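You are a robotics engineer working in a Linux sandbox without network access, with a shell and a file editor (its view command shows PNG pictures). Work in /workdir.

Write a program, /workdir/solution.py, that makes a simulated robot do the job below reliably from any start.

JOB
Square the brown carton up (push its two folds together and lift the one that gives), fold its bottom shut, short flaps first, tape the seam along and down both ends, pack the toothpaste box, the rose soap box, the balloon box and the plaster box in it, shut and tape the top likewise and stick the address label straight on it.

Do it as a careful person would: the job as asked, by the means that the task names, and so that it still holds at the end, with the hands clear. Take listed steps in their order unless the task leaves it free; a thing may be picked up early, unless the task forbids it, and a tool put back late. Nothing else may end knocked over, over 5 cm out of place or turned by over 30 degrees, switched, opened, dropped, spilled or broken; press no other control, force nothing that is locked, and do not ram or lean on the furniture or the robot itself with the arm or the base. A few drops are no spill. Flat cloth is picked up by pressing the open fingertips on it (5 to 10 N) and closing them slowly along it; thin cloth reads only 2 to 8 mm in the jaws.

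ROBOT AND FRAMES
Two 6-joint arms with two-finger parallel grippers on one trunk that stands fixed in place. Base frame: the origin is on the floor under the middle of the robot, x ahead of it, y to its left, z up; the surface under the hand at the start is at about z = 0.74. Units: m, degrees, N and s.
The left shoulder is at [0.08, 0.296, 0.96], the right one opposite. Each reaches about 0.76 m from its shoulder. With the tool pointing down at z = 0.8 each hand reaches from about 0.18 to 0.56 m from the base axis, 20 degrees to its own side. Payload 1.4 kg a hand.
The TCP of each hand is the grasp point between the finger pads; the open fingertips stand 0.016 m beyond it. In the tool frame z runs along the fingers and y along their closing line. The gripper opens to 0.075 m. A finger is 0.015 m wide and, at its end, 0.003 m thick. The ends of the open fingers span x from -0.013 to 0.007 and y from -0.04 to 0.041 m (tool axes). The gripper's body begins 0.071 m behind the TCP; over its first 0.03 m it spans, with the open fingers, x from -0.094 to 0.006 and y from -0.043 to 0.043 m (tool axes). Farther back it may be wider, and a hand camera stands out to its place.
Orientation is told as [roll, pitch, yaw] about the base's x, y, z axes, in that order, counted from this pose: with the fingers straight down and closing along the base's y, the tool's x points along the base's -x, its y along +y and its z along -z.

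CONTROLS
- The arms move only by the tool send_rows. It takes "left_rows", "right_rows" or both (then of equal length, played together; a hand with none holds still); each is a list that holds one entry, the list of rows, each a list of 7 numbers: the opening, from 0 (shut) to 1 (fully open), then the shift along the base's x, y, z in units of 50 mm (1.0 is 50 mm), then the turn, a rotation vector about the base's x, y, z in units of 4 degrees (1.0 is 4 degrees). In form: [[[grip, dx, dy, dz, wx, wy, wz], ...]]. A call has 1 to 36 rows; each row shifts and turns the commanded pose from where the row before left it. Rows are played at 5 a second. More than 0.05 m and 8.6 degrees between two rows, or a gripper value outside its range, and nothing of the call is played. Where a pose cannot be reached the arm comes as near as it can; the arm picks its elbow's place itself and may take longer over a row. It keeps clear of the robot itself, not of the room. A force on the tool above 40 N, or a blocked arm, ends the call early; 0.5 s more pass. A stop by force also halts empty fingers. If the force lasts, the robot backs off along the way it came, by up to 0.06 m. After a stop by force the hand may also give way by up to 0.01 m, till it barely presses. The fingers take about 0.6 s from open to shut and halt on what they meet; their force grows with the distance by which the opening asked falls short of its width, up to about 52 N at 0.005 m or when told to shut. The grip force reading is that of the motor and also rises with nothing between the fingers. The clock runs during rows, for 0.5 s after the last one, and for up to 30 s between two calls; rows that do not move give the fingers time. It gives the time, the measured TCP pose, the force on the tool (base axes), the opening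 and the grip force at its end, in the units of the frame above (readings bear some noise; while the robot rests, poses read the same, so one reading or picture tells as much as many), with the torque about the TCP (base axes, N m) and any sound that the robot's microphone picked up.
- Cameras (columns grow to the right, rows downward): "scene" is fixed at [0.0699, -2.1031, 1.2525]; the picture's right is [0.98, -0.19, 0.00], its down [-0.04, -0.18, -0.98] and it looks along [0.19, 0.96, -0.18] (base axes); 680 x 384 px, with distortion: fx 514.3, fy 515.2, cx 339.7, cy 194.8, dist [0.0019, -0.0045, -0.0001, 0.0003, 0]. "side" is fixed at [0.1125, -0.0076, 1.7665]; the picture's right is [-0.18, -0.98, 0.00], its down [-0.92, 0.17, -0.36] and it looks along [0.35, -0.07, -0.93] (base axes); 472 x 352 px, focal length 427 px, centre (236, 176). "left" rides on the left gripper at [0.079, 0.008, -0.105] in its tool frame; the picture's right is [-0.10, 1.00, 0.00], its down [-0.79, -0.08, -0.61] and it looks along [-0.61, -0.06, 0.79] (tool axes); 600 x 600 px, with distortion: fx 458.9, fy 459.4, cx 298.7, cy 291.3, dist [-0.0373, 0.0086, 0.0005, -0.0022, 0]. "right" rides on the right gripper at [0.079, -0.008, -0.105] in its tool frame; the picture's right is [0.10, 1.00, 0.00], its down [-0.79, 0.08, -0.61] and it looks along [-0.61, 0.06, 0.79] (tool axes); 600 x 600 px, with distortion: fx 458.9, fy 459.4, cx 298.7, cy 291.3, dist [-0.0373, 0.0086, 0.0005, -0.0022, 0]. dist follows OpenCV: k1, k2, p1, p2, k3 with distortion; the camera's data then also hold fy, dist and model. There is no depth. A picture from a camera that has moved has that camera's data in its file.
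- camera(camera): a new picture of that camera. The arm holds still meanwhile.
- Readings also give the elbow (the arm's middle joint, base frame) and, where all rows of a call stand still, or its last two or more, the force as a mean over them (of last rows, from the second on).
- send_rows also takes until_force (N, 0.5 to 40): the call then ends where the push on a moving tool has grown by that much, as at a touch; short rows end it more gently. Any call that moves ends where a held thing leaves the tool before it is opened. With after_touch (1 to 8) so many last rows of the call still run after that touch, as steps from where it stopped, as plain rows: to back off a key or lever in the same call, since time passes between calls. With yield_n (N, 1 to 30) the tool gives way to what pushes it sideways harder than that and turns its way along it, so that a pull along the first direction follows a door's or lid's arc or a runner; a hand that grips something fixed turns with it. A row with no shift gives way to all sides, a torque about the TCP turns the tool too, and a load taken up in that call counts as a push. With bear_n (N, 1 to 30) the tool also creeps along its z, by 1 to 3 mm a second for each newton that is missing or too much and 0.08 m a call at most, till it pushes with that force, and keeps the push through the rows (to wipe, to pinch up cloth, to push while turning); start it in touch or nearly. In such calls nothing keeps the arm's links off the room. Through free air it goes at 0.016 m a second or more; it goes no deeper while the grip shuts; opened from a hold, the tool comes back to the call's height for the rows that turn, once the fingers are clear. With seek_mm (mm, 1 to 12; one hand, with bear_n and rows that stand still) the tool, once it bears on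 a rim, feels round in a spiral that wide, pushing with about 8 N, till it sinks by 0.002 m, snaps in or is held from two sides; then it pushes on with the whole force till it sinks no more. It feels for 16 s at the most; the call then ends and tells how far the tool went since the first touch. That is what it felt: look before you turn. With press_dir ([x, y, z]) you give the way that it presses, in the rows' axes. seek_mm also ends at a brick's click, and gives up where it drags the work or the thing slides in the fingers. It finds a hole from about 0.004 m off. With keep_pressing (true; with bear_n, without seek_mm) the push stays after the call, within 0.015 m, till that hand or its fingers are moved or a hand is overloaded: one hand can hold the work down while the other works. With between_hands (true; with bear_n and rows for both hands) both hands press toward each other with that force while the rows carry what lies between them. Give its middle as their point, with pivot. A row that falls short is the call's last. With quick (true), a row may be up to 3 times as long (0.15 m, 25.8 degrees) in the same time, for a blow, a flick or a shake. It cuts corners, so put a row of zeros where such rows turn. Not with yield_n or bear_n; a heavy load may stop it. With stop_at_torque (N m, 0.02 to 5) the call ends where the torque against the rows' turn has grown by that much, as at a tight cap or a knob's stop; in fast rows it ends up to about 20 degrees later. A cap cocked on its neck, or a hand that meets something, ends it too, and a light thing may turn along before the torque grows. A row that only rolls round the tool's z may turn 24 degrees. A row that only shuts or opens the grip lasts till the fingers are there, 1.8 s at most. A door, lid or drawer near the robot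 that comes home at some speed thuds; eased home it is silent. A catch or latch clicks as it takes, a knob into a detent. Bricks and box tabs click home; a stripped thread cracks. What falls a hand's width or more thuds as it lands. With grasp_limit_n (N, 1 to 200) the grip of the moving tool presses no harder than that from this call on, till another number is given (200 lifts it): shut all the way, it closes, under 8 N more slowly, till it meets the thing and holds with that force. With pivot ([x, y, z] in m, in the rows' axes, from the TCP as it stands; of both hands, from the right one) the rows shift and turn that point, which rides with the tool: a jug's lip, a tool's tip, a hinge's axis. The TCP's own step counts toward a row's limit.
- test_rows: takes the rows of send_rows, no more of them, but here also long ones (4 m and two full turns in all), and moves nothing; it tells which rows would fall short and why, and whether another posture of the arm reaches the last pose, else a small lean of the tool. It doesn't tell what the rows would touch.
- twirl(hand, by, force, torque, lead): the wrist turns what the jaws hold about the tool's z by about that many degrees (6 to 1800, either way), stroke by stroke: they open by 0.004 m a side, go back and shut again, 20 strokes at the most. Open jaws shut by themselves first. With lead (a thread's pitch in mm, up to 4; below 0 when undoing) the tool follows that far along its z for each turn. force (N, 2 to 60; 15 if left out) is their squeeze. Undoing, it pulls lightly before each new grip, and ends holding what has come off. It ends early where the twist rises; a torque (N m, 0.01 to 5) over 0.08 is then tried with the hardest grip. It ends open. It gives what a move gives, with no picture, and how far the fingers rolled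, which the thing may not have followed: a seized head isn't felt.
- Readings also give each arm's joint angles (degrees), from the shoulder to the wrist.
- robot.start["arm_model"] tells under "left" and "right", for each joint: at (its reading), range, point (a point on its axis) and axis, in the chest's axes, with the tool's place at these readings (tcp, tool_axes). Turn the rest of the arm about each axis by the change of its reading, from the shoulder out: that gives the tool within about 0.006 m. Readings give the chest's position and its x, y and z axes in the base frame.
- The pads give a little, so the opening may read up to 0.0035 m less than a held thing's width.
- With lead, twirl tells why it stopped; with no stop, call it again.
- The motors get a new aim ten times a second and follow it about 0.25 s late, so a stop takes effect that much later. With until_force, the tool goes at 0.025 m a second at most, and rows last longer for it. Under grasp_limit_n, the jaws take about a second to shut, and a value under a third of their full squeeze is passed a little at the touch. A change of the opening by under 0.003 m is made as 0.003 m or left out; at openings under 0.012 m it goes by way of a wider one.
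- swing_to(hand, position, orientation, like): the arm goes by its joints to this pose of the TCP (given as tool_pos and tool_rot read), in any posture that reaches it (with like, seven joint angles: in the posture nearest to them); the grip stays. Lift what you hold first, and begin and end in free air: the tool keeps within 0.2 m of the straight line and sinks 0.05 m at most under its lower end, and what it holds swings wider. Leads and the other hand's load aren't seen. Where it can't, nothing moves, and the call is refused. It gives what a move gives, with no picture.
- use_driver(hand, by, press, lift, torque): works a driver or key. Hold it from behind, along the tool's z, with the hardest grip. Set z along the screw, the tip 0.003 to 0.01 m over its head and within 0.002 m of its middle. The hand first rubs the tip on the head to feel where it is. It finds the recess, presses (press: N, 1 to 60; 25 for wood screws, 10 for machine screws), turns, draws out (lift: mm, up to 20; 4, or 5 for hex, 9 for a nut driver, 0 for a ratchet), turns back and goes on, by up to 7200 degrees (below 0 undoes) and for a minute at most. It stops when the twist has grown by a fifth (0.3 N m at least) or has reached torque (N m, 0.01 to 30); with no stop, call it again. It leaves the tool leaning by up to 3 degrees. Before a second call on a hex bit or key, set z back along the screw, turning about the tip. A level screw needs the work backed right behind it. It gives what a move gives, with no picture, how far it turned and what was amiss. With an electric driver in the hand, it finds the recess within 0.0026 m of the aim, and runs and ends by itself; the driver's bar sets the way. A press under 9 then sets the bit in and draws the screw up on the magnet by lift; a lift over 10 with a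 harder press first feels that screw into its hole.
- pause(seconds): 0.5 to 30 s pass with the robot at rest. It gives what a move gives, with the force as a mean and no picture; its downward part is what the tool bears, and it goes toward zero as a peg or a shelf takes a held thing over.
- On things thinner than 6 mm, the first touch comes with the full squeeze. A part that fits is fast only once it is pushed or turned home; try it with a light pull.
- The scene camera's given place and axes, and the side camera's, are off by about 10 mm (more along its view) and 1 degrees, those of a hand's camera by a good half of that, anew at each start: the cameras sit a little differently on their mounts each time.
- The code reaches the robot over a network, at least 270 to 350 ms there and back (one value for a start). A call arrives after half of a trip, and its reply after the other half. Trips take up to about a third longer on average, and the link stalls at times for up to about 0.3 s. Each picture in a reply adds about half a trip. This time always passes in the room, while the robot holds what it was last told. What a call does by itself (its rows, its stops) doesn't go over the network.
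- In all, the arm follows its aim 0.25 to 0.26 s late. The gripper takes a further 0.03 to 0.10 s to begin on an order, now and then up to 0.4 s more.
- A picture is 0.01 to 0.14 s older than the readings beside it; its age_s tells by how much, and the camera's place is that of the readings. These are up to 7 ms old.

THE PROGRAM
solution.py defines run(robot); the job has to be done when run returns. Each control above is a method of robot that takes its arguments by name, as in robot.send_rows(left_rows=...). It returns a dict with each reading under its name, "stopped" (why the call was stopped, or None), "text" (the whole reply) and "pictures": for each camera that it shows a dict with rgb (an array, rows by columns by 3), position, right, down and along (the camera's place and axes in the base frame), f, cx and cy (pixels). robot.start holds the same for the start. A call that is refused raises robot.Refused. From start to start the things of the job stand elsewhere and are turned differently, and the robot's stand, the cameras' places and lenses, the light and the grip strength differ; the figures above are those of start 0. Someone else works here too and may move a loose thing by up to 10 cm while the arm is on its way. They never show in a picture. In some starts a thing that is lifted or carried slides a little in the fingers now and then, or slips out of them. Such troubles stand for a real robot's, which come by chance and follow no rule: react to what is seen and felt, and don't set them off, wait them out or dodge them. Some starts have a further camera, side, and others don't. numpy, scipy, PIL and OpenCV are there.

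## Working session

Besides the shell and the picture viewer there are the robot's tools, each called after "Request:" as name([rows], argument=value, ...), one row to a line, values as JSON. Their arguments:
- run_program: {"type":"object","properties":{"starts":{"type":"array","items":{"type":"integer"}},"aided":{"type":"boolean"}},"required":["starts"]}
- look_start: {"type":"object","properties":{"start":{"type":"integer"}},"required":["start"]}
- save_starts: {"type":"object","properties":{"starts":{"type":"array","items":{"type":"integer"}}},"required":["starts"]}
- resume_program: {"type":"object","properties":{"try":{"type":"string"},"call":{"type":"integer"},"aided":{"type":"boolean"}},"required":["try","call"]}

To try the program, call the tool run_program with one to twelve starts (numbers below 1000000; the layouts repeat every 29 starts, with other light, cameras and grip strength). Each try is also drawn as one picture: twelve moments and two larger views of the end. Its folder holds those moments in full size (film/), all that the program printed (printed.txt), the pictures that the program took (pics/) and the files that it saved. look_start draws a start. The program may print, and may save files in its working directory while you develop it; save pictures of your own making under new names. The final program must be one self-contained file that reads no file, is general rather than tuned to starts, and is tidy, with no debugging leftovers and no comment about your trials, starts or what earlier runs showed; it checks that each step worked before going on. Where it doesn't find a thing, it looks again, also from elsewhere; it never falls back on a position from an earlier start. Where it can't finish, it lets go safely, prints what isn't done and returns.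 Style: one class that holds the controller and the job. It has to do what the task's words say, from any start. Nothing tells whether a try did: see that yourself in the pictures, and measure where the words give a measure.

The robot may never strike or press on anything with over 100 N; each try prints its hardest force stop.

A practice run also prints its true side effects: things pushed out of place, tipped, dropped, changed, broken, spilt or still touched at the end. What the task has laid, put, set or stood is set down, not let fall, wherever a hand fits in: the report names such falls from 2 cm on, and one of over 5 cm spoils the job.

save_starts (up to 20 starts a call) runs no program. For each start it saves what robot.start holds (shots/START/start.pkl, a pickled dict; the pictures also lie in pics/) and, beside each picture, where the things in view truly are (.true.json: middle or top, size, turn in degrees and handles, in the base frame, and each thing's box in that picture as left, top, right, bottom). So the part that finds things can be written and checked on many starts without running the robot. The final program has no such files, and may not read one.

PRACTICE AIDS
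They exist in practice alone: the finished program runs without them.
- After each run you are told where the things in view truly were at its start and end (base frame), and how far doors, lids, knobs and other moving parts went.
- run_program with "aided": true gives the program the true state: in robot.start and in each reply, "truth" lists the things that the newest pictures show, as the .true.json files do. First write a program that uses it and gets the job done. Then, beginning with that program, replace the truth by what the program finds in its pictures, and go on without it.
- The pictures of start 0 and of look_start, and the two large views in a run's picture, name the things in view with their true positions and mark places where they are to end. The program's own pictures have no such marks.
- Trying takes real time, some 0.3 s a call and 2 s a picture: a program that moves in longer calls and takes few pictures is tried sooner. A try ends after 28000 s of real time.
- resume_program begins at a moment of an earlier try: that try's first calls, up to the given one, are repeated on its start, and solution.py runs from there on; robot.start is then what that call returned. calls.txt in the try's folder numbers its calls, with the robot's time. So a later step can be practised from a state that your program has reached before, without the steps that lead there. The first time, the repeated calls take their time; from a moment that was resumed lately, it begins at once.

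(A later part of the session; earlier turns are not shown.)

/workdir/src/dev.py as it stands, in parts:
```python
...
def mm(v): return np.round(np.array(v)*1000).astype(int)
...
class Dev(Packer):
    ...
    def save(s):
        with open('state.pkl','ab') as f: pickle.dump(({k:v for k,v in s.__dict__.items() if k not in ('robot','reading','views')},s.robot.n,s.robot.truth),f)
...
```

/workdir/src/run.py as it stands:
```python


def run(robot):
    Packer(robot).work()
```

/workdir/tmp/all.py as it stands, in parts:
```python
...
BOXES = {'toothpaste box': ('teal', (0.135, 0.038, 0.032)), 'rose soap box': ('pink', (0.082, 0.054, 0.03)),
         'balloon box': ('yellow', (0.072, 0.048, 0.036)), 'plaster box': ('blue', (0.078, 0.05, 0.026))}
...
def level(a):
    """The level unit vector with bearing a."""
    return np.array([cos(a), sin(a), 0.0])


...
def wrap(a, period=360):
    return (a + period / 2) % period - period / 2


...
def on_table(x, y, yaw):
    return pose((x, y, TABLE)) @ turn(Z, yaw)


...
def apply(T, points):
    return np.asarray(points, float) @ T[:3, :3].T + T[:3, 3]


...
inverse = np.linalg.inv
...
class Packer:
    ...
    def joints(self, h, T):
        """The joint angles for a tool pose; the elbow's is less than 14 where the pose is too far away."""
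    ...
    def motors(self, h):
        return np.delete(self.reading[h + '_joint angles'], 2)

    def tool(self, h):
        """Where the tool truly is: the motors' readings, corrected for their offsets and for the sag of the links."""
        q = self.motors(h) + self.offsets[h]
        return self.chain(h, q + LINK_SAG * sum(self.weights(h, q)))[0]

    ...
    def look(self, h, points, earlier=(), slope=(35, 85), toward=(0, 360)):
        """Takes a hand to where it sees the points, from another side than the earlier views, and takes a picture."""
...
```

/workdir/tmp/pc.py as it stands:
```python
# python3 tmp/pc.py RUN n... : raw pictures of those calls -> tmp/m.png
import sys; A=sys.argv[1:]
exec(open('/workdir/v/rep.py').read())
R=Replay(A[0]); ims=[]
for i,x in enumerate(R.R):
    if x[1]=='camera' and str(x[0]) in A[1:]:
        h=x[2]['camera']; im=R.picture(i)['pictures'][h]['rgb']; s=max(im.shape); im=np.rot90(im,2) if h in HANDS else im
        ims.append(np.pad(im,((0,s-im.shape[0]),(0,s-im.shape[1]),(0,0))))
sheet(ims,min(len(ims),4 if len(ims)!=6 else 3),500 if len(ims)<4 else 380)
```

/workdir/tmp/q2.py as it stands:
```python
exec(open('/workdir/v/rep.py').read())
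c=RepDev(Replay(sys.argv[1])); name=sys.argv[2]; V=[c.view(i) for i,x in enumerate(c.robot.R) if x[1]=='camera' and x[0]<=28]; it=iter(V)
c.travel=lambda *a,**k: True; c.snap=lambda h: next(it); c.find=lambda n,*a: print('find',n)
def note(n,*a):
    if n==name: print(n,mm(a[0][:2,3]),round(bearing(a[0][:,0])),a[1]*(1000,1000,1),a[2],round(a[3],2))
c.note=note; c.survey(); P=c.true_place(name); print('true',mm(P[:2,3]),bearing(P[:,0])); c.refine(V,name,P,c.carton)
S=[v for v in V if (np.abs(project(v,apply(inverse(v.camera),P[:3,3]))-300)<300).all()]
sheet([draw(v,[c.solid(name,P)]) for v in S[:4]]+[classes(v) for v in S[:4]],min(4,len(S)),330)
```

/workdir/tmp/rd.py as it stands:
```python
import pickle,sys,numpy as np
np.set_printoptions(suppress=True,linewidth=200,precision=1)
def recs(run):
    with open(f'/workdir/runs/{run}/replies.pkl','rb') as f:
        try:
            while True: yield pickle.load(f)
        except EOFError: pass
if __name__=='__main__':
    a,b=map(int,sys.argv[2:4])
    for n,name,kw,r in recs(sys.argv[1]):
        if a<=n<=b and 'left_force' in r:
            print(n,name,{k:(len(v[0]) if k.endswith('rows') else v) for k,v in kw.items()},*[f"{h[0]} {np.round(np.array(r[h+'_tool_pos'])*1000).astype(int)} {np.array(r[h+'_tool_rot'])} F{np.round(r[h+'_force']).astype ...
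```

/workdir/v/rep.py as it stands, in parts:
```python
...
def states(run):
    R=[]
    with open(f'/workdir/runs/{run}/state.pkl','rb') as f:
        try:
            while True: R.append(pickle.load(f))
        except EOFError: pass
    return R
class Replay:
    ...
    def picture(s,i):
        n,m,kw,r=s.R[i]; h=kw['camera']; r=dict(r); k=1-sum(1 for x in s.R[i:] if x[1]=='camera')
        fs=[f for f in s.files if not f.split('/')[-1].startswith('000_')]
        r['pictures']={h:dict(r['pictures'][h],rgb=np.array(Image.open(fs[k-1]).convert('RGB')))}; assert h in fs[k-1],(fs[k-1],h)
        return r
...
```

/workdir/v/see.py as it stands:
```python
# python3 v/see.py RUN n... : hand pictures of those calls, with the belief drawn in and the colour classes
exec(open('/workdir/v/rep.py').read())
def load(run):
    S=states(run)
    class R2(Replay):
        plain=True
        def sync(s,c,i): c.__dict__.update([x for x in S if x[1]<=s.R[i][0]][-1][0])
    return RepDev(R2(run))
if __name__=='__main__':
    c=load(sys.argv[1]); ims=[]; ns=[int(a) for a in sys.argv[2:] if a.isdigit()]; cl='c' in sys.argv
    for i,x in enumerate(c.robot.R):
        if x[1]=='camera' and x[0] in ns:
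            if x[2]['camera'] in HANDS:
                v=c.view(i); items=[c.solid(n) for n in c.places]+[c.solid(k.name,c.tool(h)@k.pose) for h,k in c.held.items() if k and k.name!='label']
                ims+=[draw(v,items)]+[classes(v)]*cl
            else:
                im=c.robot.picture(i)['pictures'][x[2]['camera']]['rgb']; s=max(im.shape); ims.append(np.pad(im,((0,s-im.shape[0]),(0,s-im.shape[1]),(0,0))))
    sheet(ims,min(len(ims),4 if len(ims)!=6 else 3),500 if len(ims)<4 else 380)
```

```bash
cd /workdir && grep -h " tape [lr]" runs/081_start[125]/log.txt | cut -c1-70; grep "== 2" -A45 runs/081_start8/log.txt | grep -v "confirm\|closed in\|squeezed\|drag" | sed -e 's/  */ /g' | cut -c1-175 | sed -n '6,24p'; python3 tmp/pc.py 081_start5 $(grep -o "#[0-9]* tape left" runs/081_start5/log.txt | head -1 | tr -dc 0-9); cp tmp/m.png tmp/m1.png; python3 - <<'E'
from PIL import Image; import glob
ims=[Image.open('/workdir/tmp/m1.png').resize((400,400))]
exec(open('/workdir/v/see.py').read().split("if __name__")[0])
c=load('081_start8'); k=[i for i,x in enumerate(c.robot.R) if x[1]=='camera' and 135<x[0]<160 and x[2]['camera']=='side']; print([c.robot.R[i][0] for i in k])
for i in k[:3]: ims.append(Image.fromarray(c.robot.picture(i)['pictures']['side']['rgb']).resize((536,400)))
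o=Image.new('RGB',(sum(i.width for i in ims),400)); x=0
for i in ims: o.paste(i,(x,0)); x+=i.width
o.thumbnail((1500,400)); o.save('/workdir/tmp/m.png')
E
```

```text
   [ 310  800 -550  660] cart tape labe toot rose ball plas
   #241 tape left [118 120 123 124 125 118 159 154]
   #243 tape right [112 115 118 119 119 116  75  65]
   #500 tape left [101  89  56  53  15 -20  -3   0]
   #532 tape left [-198 -183    7   17    8  -20    0    0]
   #574 tape left [ 75  72   1   9  16 -21   2   6]
   [ 350  800 -600  610] cart tape labe toot rose ball plas
   #238 tape left [ 98 103 107 106 111 114 151 141]
   #240 tape right [119 118 120 124 126 128  97  93]
   #549 tape left [ 94  98 101 106 110 113 157 136]
   #551 tape right [138 132 132 131 129 130  95  89]
   [ 220  780 -550  660] cart tape labe toot rose ball plas
   #237 tape left [ 90  89  91  95 106 125 124  26]
   #239 tape right [110 111 110 114 118 114  96  91]
   #514 tape left [106 106 110 112 116 119  -1   2]
   #587 tape left [109 114 112 112 114 112 131 118]
   #589 tape right [126 127 126 122 116 113  61  48]
 form 88 [0 0 0 0] bbf:1 fbf:0 ftf:0 lbf:0 ltf:0 rbf:-0 rw:2
 #91 carton [442 -56] -1 err [ 1 -1]-0.4 sd 0.5 0.2 n 85 ev 1.00
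 #99 rise l tip[433 160 742] F[-2 10 10] w0 r tip[ 428 -218 839] F[-1 -5 0] w0 rw:35
 #106 over l tip[434 117 901] F[ 1 0 -1] w0 r tip[ 429 -143 847] F[-2 -1 0] w0 rw:131
 #113 carton [ 446 -117] 1 err [1 2]0.6 sd 0.5 0.2 n 299 ev 1.00
 form 7 [-2 0 4 0] bbf:1 btf:0 fbf:0 lbf:0 rbf:-0 rtf:-0 rw:83
== 3 stand it on end #113 t281
 #117 carton [ 446 -119] 0 err [1 0]0.2 sd 0.3 0.1 n 306 ev 1.00
 form 8 [ 0 1 -2 -1] bbf:1 btf:0 lbf:0 ltf:0 rbf:-0 rtf:-0 rw:83
 #120 carton [ 446 -121] 2 err [ 1 -2]1.5 sd 13.2 0.4 n 42 ev 1.00
 !! #122 reach left -12 [ 515 -79 1014] [ 29 63 14 65 39 -44]
 #123 stood l tip[548 -98 992] F[-2 0 2] w3 r tip[ 334 -428 1048] F[ 0 -1 0] w75 bbf:-0 btf:1 fbf:0 i:[457 -98 927]y-87tNone lbf:0 ltf:0 rbf:-0
 !! #124 reach left -12 [550 -81 993] [ 27 67 14 68 35 -44]
 !! #125 reach left -12 [ 552 -66 1010] [ 26 65 14 71 35 -46]
== 4 fold the bottom shut #126 t319
 #130 carton [ 456 -119] 3 err [4 1]0.4 sd 0.3 0.1 n 399 ev 1.00
 form 13 [-2 -3 -1 -1] bbf:-1 fbf:0 ftf:1 lbf:0 rbf:-0 rtf:0 rw:78
 #133 carton [ 454 -117] 3 err [2 2]0.5 sd 1.4 0.1 n 103 ev 1.00
 #142 carton [ 453 -110] -1 err [1 0]0.1 sd 0.3 0.1 n 434 ev 1.00
[149, 154, 157]
```

View /workdir/tmp/m.png

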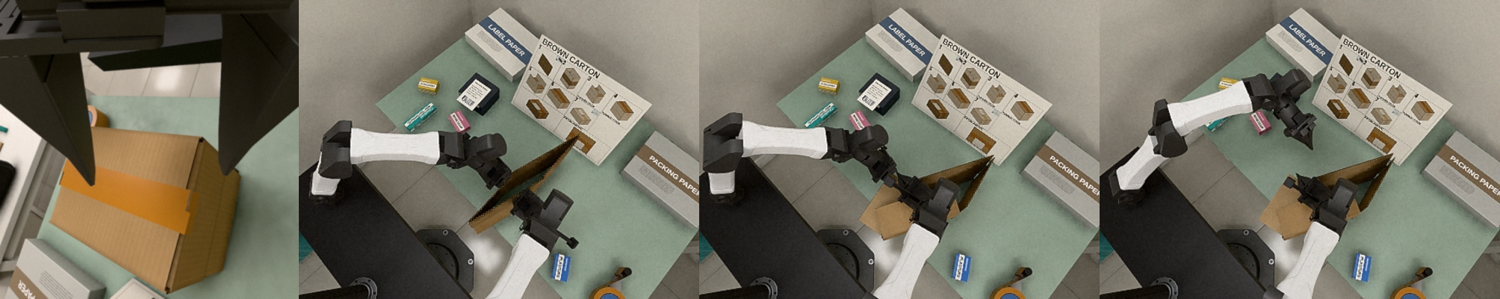

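```bash
cd /workdir && for d in runs/08[01]_*; do echo -n "${d#runs/} "; awk '/ over l/{printf "max %s ", $NF} /== 3/{f=1} /== 4/{f=2} /form/&&f==1{printf "lying %s ", $2; f=0} /form/&&f==2{printf "standing %s", $2; f=0} END{print ""}' $d/log.txt; done | paste - - ; python3 tmp/rd.py 081_start2 312 320 | cut -c1-100; python3 tmp/rd.py 081_start2 378 384 | cut -c1-100;  python3 tmp/rd.py 081_start5 328 334 | cut -c1-100; python3 v/see.py 081_start2 311 318 377 386
```

```text
080_start0 max rw:135 lying -1 standing 0	080_start13 max rw:135 lying -1 standing 1
080_start22 max rw:135 lying -1 standing 0	080_start26 max rw:135 lying -1 standing 2
080_start6 max rw:135 lying -1 standing 2	080_start8 max rw:135 lying -1 standing 1
081_start1 max rw:135 lying -1 standing 0	081_start2 max rw:135 lying -1 standing 2
081_start4 max rw:135 lying -1 standing 1	081_start5 max rw:135 lying -0 standing 3
081_start7 max rw:135 lying -1 standing 1	081_start8 max rw:131 lying 8 standing 13
312 send_rows {'left_rows': 2} l [610 321 830] [  2.8 -21.7 -30.6] F[ 1 -1  0] w75 r [ 319 -427 1056
314 send_rows {'left_rows': 1} l [610 322 812] [  2.8 -21.7 -30.5] F[-4  0  0] w75 r [ 319 -428 1056
315 send_rows {'left_rows': 10, 'until_force': 10} l [610 322 800] [  2.9 -21.8 -30.6] F[-1 -1  0] w
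316 send_rows {'left_rows': 7, 'until_force': 10} l [608 321 795] [  2.5 -21.3 -30.3] F[-3  0  0] w7
317 send_rows {'left_rows': 6, 'until_force': 10} l [605 321 792] [  1.8 -20.6 -29.7] F[ 1 -1  1] w7
318 send_rows {'left_rows': 6, 'until_force': 10} l [604 321 790] [  1.9 -20.6 -29.7] F[-2  0  0] w7
319 send_rows {'left_rows': 5, 'until_force': 10} l [602 321 787] [  1.9 -20.4 -29.8] F[1 0 0] w75 r
320 send_rows {'left_rows': 2} l [602 321 786] [  1.9 -20.4 -29.8] F[1 0 0] w75 r [ 318 -428 1056] [
379 send_rows {'left_rows': 34} l [409  30 981] [  1.8 -11.1 -90.4] F[ 1 -2  0] w54 r [ 319 -427 105
381 send_rows {'left_rows': 12} l [412  32 812] [  3.1  -9.6 -90.3] F[ 0  0 10] w54 r [ 319 -426 105
382 send_rows {'left_rows': 8, 'until_force': 5} l [414  40 812] [  4.5  -7.1 -90.4] F[1 0 5] w54 r 
383 send_rows {'left_rows': 11, 'until_force': 5} l [415  41 813] [  4.7  -6.5 -90.2] F[ 2 -2  1] w5
384 send_rows {'left_rows': 2} l [415  41 813] [  4.9  -6.7 -90.3] F[ 2 -1  3] w65 r [ 319 -427 1054
328 send_rows {'left_rows': 36} l [376 -11 994] [  2.9 -10.9 -99.8] F[ 1 -2  0] w54 r [ 322 -417 105
329 send_rows {'left_rows': 3} l [377  22 976] [ -1.8  -6.6 -92.7] F[ 0  1 -1] w54 r [ 322 -417 1058
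331 send_rows {'left_rows': 12} l [378  33 806] [ -0.8  -3.2 -92.6] F[ 0  0 11] w54 r [ 322 -417 105
332 send_rows {'left_rows': 8, 'until_force': 5} l [379  42 805] [ -0.2  -0.1 -93. ] F[-1  0  2] w54
333 send_rows {'left_rows': 12, 'until_force': 5} l [379  43 806] [ -0.3   0.1 -92.8] F[ 0 -1  0] w5
334 send_rows {'left_rows': 2} l [379  42 806] [ -0.2   0.1 -92.9] F[0 0 1] w65 r [ 322 -416 1057] [Traceback (most recent call last):
  File "/workdir/v/see.py", line 18, in <module>
    sheet(ims,min(len(ims),4 if len(ims)!=6 else 3),500 if len(ims)<4 else 380)
    ~~~~~^^^^^^^^^^^^^^^^^^^^^^^^^^^^^^^^^^^^^^^^^^^^^^^^^^^^^^^^^^^^^^^^^^^^^^
  File "<string>", line 38, in sheet
IndexError: list index out of range
```

View /workdir/tmp/m.png

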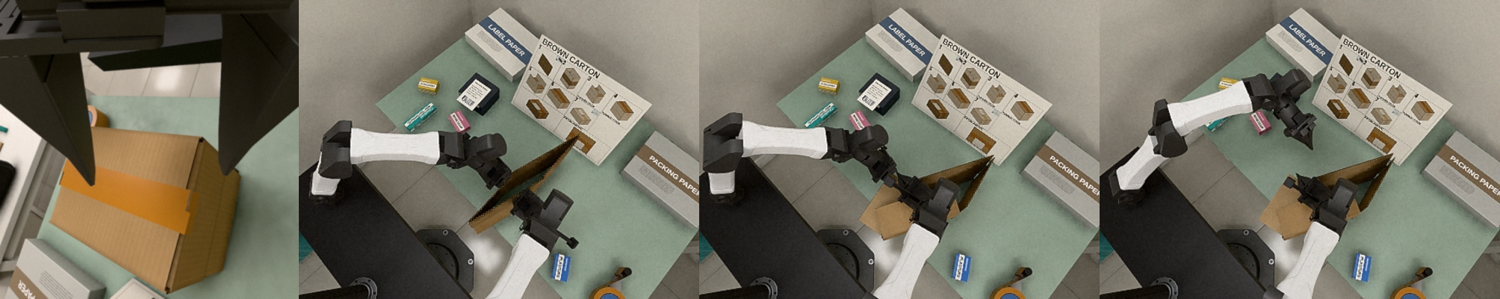

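```bash
cd /workdir && cat > tmp/q4.py <<'E'
exec(open('/workdir/v/see.py').read().split("if __name__")[0])
for run in sys.argv[1:]:
    S=states(run); print(run)
    for stage in (8,9,10,11):
        st=[s for s in S if s[0]['stage']==stage]
        if not st: continue
        st=st[0]; T=st[2]; o=[]
        w=[T['brown carton '+k] for k in ('left wall','right wall')]; c0=T['brown carton']; yaw=wrap(c0['yaw']+90,180); f=np.array(c0['centre'])
        B=st[0]['places']['carton']; mid=f-np.sign((f-B[:3,3])@level(yaw))*.0865*level(yaw); K=on_table(*mid[:2],yaw)
        for n in list(BOXES)[:stage-7]:
            t=T[n]; o.append(f"{n[:4]}{mm(apply(inverse(K),t['centre']))}y{wrap(t['yaw']-yaw-90,180):.0f}t{t.get('tilt',0)}")
        print('  ',*o[-2:],'C err',mm(B[:2,3]-mid[:2]))
E
python3 tmp/q4.py 081_start1 081_start2 081_start5
```

```text
081_start1
   toot[35 -3 23]y-1t0 C err [10 -1]
   toot[36 -3 23]y0t0 rose[-26  50  22]y0t0 C err [10  4]
   rose[-26  50  22]y0t0 ball[-24 -46  25]y0t0 C err [11  2]
   ball[-24 -46  25]y0t0 plas[ 2  2 55]y0t5 C err [11  0]
081_start2
   toot[35 -4 23]y0t0 C err [-1  4]
   toot[35 -4 23]y0t0 rose[-20  68  22]y3t0 C err [-2  5]
   rose[-20  68  22]y3t0 ball[-26 -49  25]y0t0 C err [-1  3]
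   ball[-26 -49  25]y0t0 plas[ 4  1 55]y0t4 C err [0 3]
081_start5
   toot[35 -2 23]y0t0 C err [ 6 -3]
   toot[35 -2 23]y0t0 rose[-21  71  22]y2t0 C err [5 0]
   rose[-21  71  22]y2t0 ball[-22 -47  25]y1t0 C err [ 6 -1]
   ball[-22 -47  25]y1t0 plas[  0 -16  56]y-2t0 C err [2 1]
```

```bash
cd /workdir
cat > tmp/q5.py <<'E'
exec(open('/workdir/v/see.py').read().split("if __name__")[0])
c=load(sys.argv[1]); h=sys.argv[2]; a,b=map(int,sys.argv[3:5])
for i,(n,m,kw,r) in enumerate(c.robot.R):
    if a<=n<=b and m=='send_rows' and h+'_rows' in kw:
        c.robot.sync(c,i); c.reading=r; print(n,len(kw[h+'_rows'][0]),c.motors(h).round().astype(int),(c.joints(h,c.tool(h))-c.offsets[h]).round().astype(int),mm(c.tool(h)[:3,3]))
E
python3 tmp/q5.py 081_start8 right 192 211; python3 tmp/q5.py 081_start1 right 515 518; python3 tmp/q5.py 081_start4 left 37 39; sed -n 2,5p runs/081_start4/log.txt | cut -c1-100; python3 tmp/q2.py 081_start4 label
```

```text
192 22 [  2 -25  97  78  82 -44] [  2 -25  98  78  82 -44] [ 275 -298 1107]
195 36 [ -6 -23  58 -36  83 -43] [174 -24  58 -30  96 137] [  78 -310 1682]
201 4 [-12 -24  58 -35  81 -60] [168 -23  59 -32  98 120] [  56 -310 1682]
202 7 [  29  -14   33  -17   81 -101] [-151   -9   35  -25   98   79] [  38 -328 1712]
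204 30 [  54  -25   48  -40   81 -117] [-126  -14   51  -18   97   63] [ -21 -429 1673]
210 2 [  54  -26   48  -41   83 -118] [-127  -13   51  -16   96   62] [ -29 -447 1667]
211 5 [  53  -13   21  -30   85 -118] [-127   -3   33   -5   94   62] [ -38 -463 1681]
517 7 [ -6  71  19  67  65 -49] [ -6  71  19  67  65 -49] [ 649 -323  880]
39 5 [-77  30 128  59  31  70] [-77  30 128  59  31  70] [270 467 891]
  cal 2308 [array([ 0.6, -0. ,  0.3, -1. ,  1.4,  2.4]), array([ 0.7,  0.8, -0.8, -0.2,  2.1,  3.8])
   >> #39 left hand out of reach, approached as far as the arm can: row 2 (row 2: the arm would meet
Trying to find the things: an arm cannot get there.
     play:528<play:1678<travel:618<look:793<find:805 #39
label [485 313] 6 [0.2 0.1 0.2] 513 0.91Traceback (most recent call last):
  File "/workdir/tmp/q2.py", line 6, in <module>
    c.note=note; c.survey(); P=c.true_place(name); print('true',mm(P[:2,3]),bearing(P[:,0])); c.refine(V,name,P,c.carton)
                 ~~~~~~~~^^
  File "/workdir/tmp/all.py", line 903, in survey
    self.find(name, *sorted(HANDS, reverse=name in ('tape gun', 'plaster box')), least=2)
    ~~~~~~~~~^^^^^^^^^^^^^^^^^^^^^^^^^^^^^^^^^^^^^^^^^^^^^^^^^^^^^^^^^^^^^^^^^^^^^^^^^^^^
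TypeError: <lambda>() got an unexpected keyword argument 'least'
```

```bash
cd /workdir && ls && wc -l src/* && cat mk.sh && cat dev/f1.py dev/f2.py && cat src/p0*.py
```

```text
__pycache__
dev
lg.sh
mk.sh
mont.py
old
pics
replies.pkl
rs.py
runs
sh.py
shots
solution.py
src
start0
tmp
v
   113 src/dev.py
   206 src/p0.py
   150 src/p1.py
   285 src/p2.py
   264 src/p3.py
   171 src/p4.py
   183 src/p5.py
   182 src/p6.py
    83 src/p7.py
   116 src/p8.py
     4 src/run.py
  1757 total
#!/bin/bash
# ./mk.sh dev/eN.py ... : program parts + dev layer + experiment;  ./mk.sh final : the finished program
cd /workdir
if [ "$1" = final ]; then cat src/p[0-9]*.py src/run.py > solution.py; else cat src/p[0-9]*.py src/dev.py "$@" > solution.py; fi
python3 -m py_compile solution.py
def run(robot): Dev(robot).drive()
def run(robot): Dev(robot).drive(tries=False)
"""Erects, packs, tapes and labels a carton with two arms.

Poses are 4 x 4 matrices in the base frame; lengths are in metres and angles in degrees. Things are modelled as sets of
blocks, which serve both to find them in the hands' pictures and to keep the arms clear of them.
"""
import itertools
from types import SimpleNamespace

import cv2
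import numpy as np
from scipy.optimize import least_squares
from scipy.spatial.transform import Rotation

X, Y, Z = np.eye(3)
TABLE = 0.74

HANDS = {'left': 1, 'right': -1}
SHOULDERS = {h: np.array([0.06, 0.3 * side, 0.96]) for h, side in HANDS.items()}
DOWN = np.diag([-1.0, 1, -1, 1])
TIP = 0.016
JAW = 0.075
JOINT_RANGE = np.array([[-148, 173], [-88, 118], [2, 175], [-88, 88], [2, 178], [-118, 118]], float)
MOTOR_STIFFNESS = np.array([300, 400, 400, 14, 12, 11.0])
LINK_SAG = np.array([0.05, 0.05, 0.13, 0.4, 0.4, 0.4])
# What is to be expected of an arm's errors: six joint offsets, shift and turn of its camera, shift and tilt of its mount.
ARM_ERRORS = [0.6, 0.6, 0.6, 2.5, 2.5, 2.5, 0.004, 0.004, 0.009, 0.45, 0.45, 0.45, 0.006, 0.003, 0.003, 0.3, 0.6]
FINGER_BALLS = np.array([[0, 0.002, 0.011, 0.005], [-0.008, 0.004, -0.006, 0.011], [-0.02, 0.009, -0.029, 0.019],
                         [-0.055, 0.012, -0.048, 0.017], [-0.08, 0.012, -0.058, 0.014]])
PALM_BALLS = np.array([[x, y, -0.074, 0.019] for x in (-0.077, -0.044, -0.011) for y in (-0.03, 0, 0.03)]
                      + [[-0.044, 0, z, 0.034] for z in (-0.11, -0.145, -0.18)])
CAMERA_BALLS = np.array([[x, 0, -0.125, 0.012] for x in (0.005, 0.022, 0.039, 0.056)] + [[0.087, 0, -0.118, 0.022]])
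# Joint angles from which either hand overlooks its half of the table, varied enough to reveal the arm's errors.
SURVEY = [[20, 0, 140, -25, 60, -95], [45, -5, 140, 20, 130, -75], [40, -10, 105, 65, 80, 10], [15, 50, 50, 65, 45, -45],
          [30, 30, 80, 75, 135, -100], [-30, 0, 120, 75, 55, -70], [-30, 0, 120, 45, 55, 65]]
REST = np.array([-25, -25, 115, 45, 90, 0.0])

# Colour and size of each box, in the order of packing.
BOXES = {'toothpaste box': ('teal', (0.135, 0.038, 0.032)), 'rose soap box': ('pink', (0.082, 0.054, 0.03)),
         'balloon box': ('yellow', (0.072, 0.048, 0.036)), 'plaster box': ('blue', (0.078, 0.05, 0.026))}
# Where each box goes, from the middle of the carton's floor; the last one lies on the others.
SEATS = dict(zip(BOXES, ((0.034, -0.005, 0), (-0.024, 0.046, 0), (-0.022, -0.05, 0), (0, 0, 0.034))))
# From the middle of the carton's walls to its shut top, and to the gun's roller when that bears on a short wall.
TOP, WALL = 0.053, 0.1355
LABEL = (0.114, 0.076, 0.0004)
FEEDER_TOP = 0.075
HANDLE, ROLL, ROLLER = np.array([[-0.0876, -0.018, 0.029], [0.037, 0.0093, 0.029], [0.1415, -0.0505, 0.029]])

# Hue, its spread, and the least and greatest strength of each colour, in logarithmic chroma.
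COLOURS = {'teal': (185, 19, 0.35, 9), 'pink': (18, 32, 0.2, 9), 'yellow': (-81, 11, 0.45, 9), 'blue': (139, 27, 0.3, 9),
           'brown': (-57, 17, 0.24, 1.5), 'orange': (-70, 16, 0.7, 9), 'green': (214, 40, 0.06, 0.33),
           'white': (0, 180, 0, 0.075)}


# -------------------------------------------------------------------- geometry

def cos(a):
    return np.cos(np.radians(a))


def sin(a):
    return np.sin(np.radians(a))


def length(v):
    return np.linalg.norm(v, axis=-1)


def unit(v):
    return np.asarray(v, float) / np.linalg.norm(v)


def cross(a, b):
    return a[..., [1, 2, 0]] * b[..., [2, 0, 1]] - a[..., [2, 0, 1]] * b[..., [1, 2, 0]]


def level(a):
    """The level unit vector with bearing a."""
    return np.array([cos(a), sin(a), 0.0])


def bearing(v):
    return np.degrees(np.arctan2(v[1], v[0]))


def wrap(a, period=360):
    return (a + period / 2) % period - period / 2


def pose(p=(0, 0, 0), R=np.eye(3)):
    T = np.eye(4)
    T[:3, :3], T[:3, 3] = R, p
    return T


def spun(vector):
    return cv2.Rodrigues(np.radians(vector))[0]


def turn(axis, a, about=(0, 0, 0)):
    """The rotation by a about an axis through a point."""
    R = spun(unit(axis) * a)
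    return pose(about - R @ np.asarray(about, float), R)


def on_table(x, y, yaw):
    return pose((x, y, TABLE)) @ turn(Z, yaw)


def raised(T, height):
    return pose(height * Z) @ T


def aimed(p, z, x=None, y=None):
    """The pose at p with this z axis and its x or y axis as near as may be to the one given."""
    z = unit(z)
    x = unit(cross(y, z) if x is None else x - z * (x @ z))
    return pose(p, np.column_stack([x, cross(z, x), z]))


def tip_at(p, z, x=None, y=None):
    """The tool pose with the fingertips at p."""
    return aimed(p, z, x, y) @ pose(-TIP * Z)


def apply(T, points):
    return np.asarray(points, float) @ T[:3, :3].T + T[:3, 3]


def step(A, B):
    """Shift and rotation vector that lead from pose A to pose B."""
    return B[:3, 3] - A[:3, 3], Rotation.from_matrix(B[:3, :3] @ A[:3, :3].T).as_rotvec(degrees=True)


def close_to(A, B, distance, angle):
    shift, spin = step(A, B)
    return length(shift) < distance and length(spin) < angle


def blend(A, B, k):
    shift, spin = step(A, B)
    return pose(A[:3, 3] + k * shift, spun(k * spin) @ A[:3, :3])


inverse = np.linalg.inv


def changed(record, **fields):
    return SimpleNamespace(**{**vars(record), **fields})


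def block(T, size, at=(0, 0, 0)):
    """A cuboid, as the map from the unit cube."""
    return T @ pose(at, np.diag(size))


def disc(T, radius, height, at):
    return [block(T @ pose(at) @ turn(Z, a), (1.954 * radius, 0.523 * radius, height)) for a in range(0, 180, 30)]


def swollen(blocks, by):
    scale = 1 + 2 * by / np.linalg.norm(blocks[:, :3, :3], axis=1)
    return blocks * np.column_stack([scale, np.ones(len(blocks))])[:, None]


def spots(blocks, pitch, fill=1.0):
    """Points that fill the blocks, or that share of them, about `pitch` apart."""
    rows = lambda size: np.linspace(-fill / 2, fill / 2, int(size / pitch) + 2) if size > 0.006 else [0]
    return np.vstack([apply(B, grid(*map(rows, length(B[:3, :3].T)))) for B in blocks])


def grid(*axes):
    return np.array(list(itertools.product(*axes)))


def balls_at(points, radius):
    return np.column_stack([points, np.broadcast_to(radius, len(points))])


def moved(T, balls):
    return balls_at(apply(T, balls[:, :3]), balls[:, 3])


def gap(balls, others):
    """The least distance between two sets of balls."""
    return (length(balls[:, None, :3] - others[:, :3]) - balls[:, 3:] - others[:, 3]).min()


def clearance(balls, blocks):
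    """The least distance from balls to blocks."""
    size = np.linalg.norm(blocks[:, :3, :3], axis=1)[:, None]
    out = np.abs((balls[:, :3] - blocks[:, None, :3, 3]) @ blocks[:, :3, :3]) / size - size / 2
    return (length(np.maximum(out, 0)) + np.minimum(out.max(2), 0) - balls[:, 3]).min()


def carton_blocks(K, shear, upper, lower):
    """The carton's panels: z along the tube, y along its long walls, and flaps in the order far, left, near, right."""
    across, blocks = 0.085 * level(-shear), []
    for k, (middle, facing) in enumerate(((across, 0), (0.12 * Y, 90 - shear), (-across, 180), (-0.12 * Y, 270 - shear))):
        wall, (width, height) = K @ pose(middle) @ turn(Z, facing) @ pose(0.00175 * X), ((0.24, 0.101), (0.17, 0.094))[k % 2]
        blocks.append(block(wall, (0.0035, width, height)))
        for end, angles in ((0, upper), (180, lower)):
            hinge = wall @ turn(X, end) @ pose(height / 2 * Z) @ turn(Y, -angles[k])
            blocks.append(block(hinge, (0.0035, width - 0.006, 0.0855), 0.04275 * Z))
    return np.array(blocks)
```

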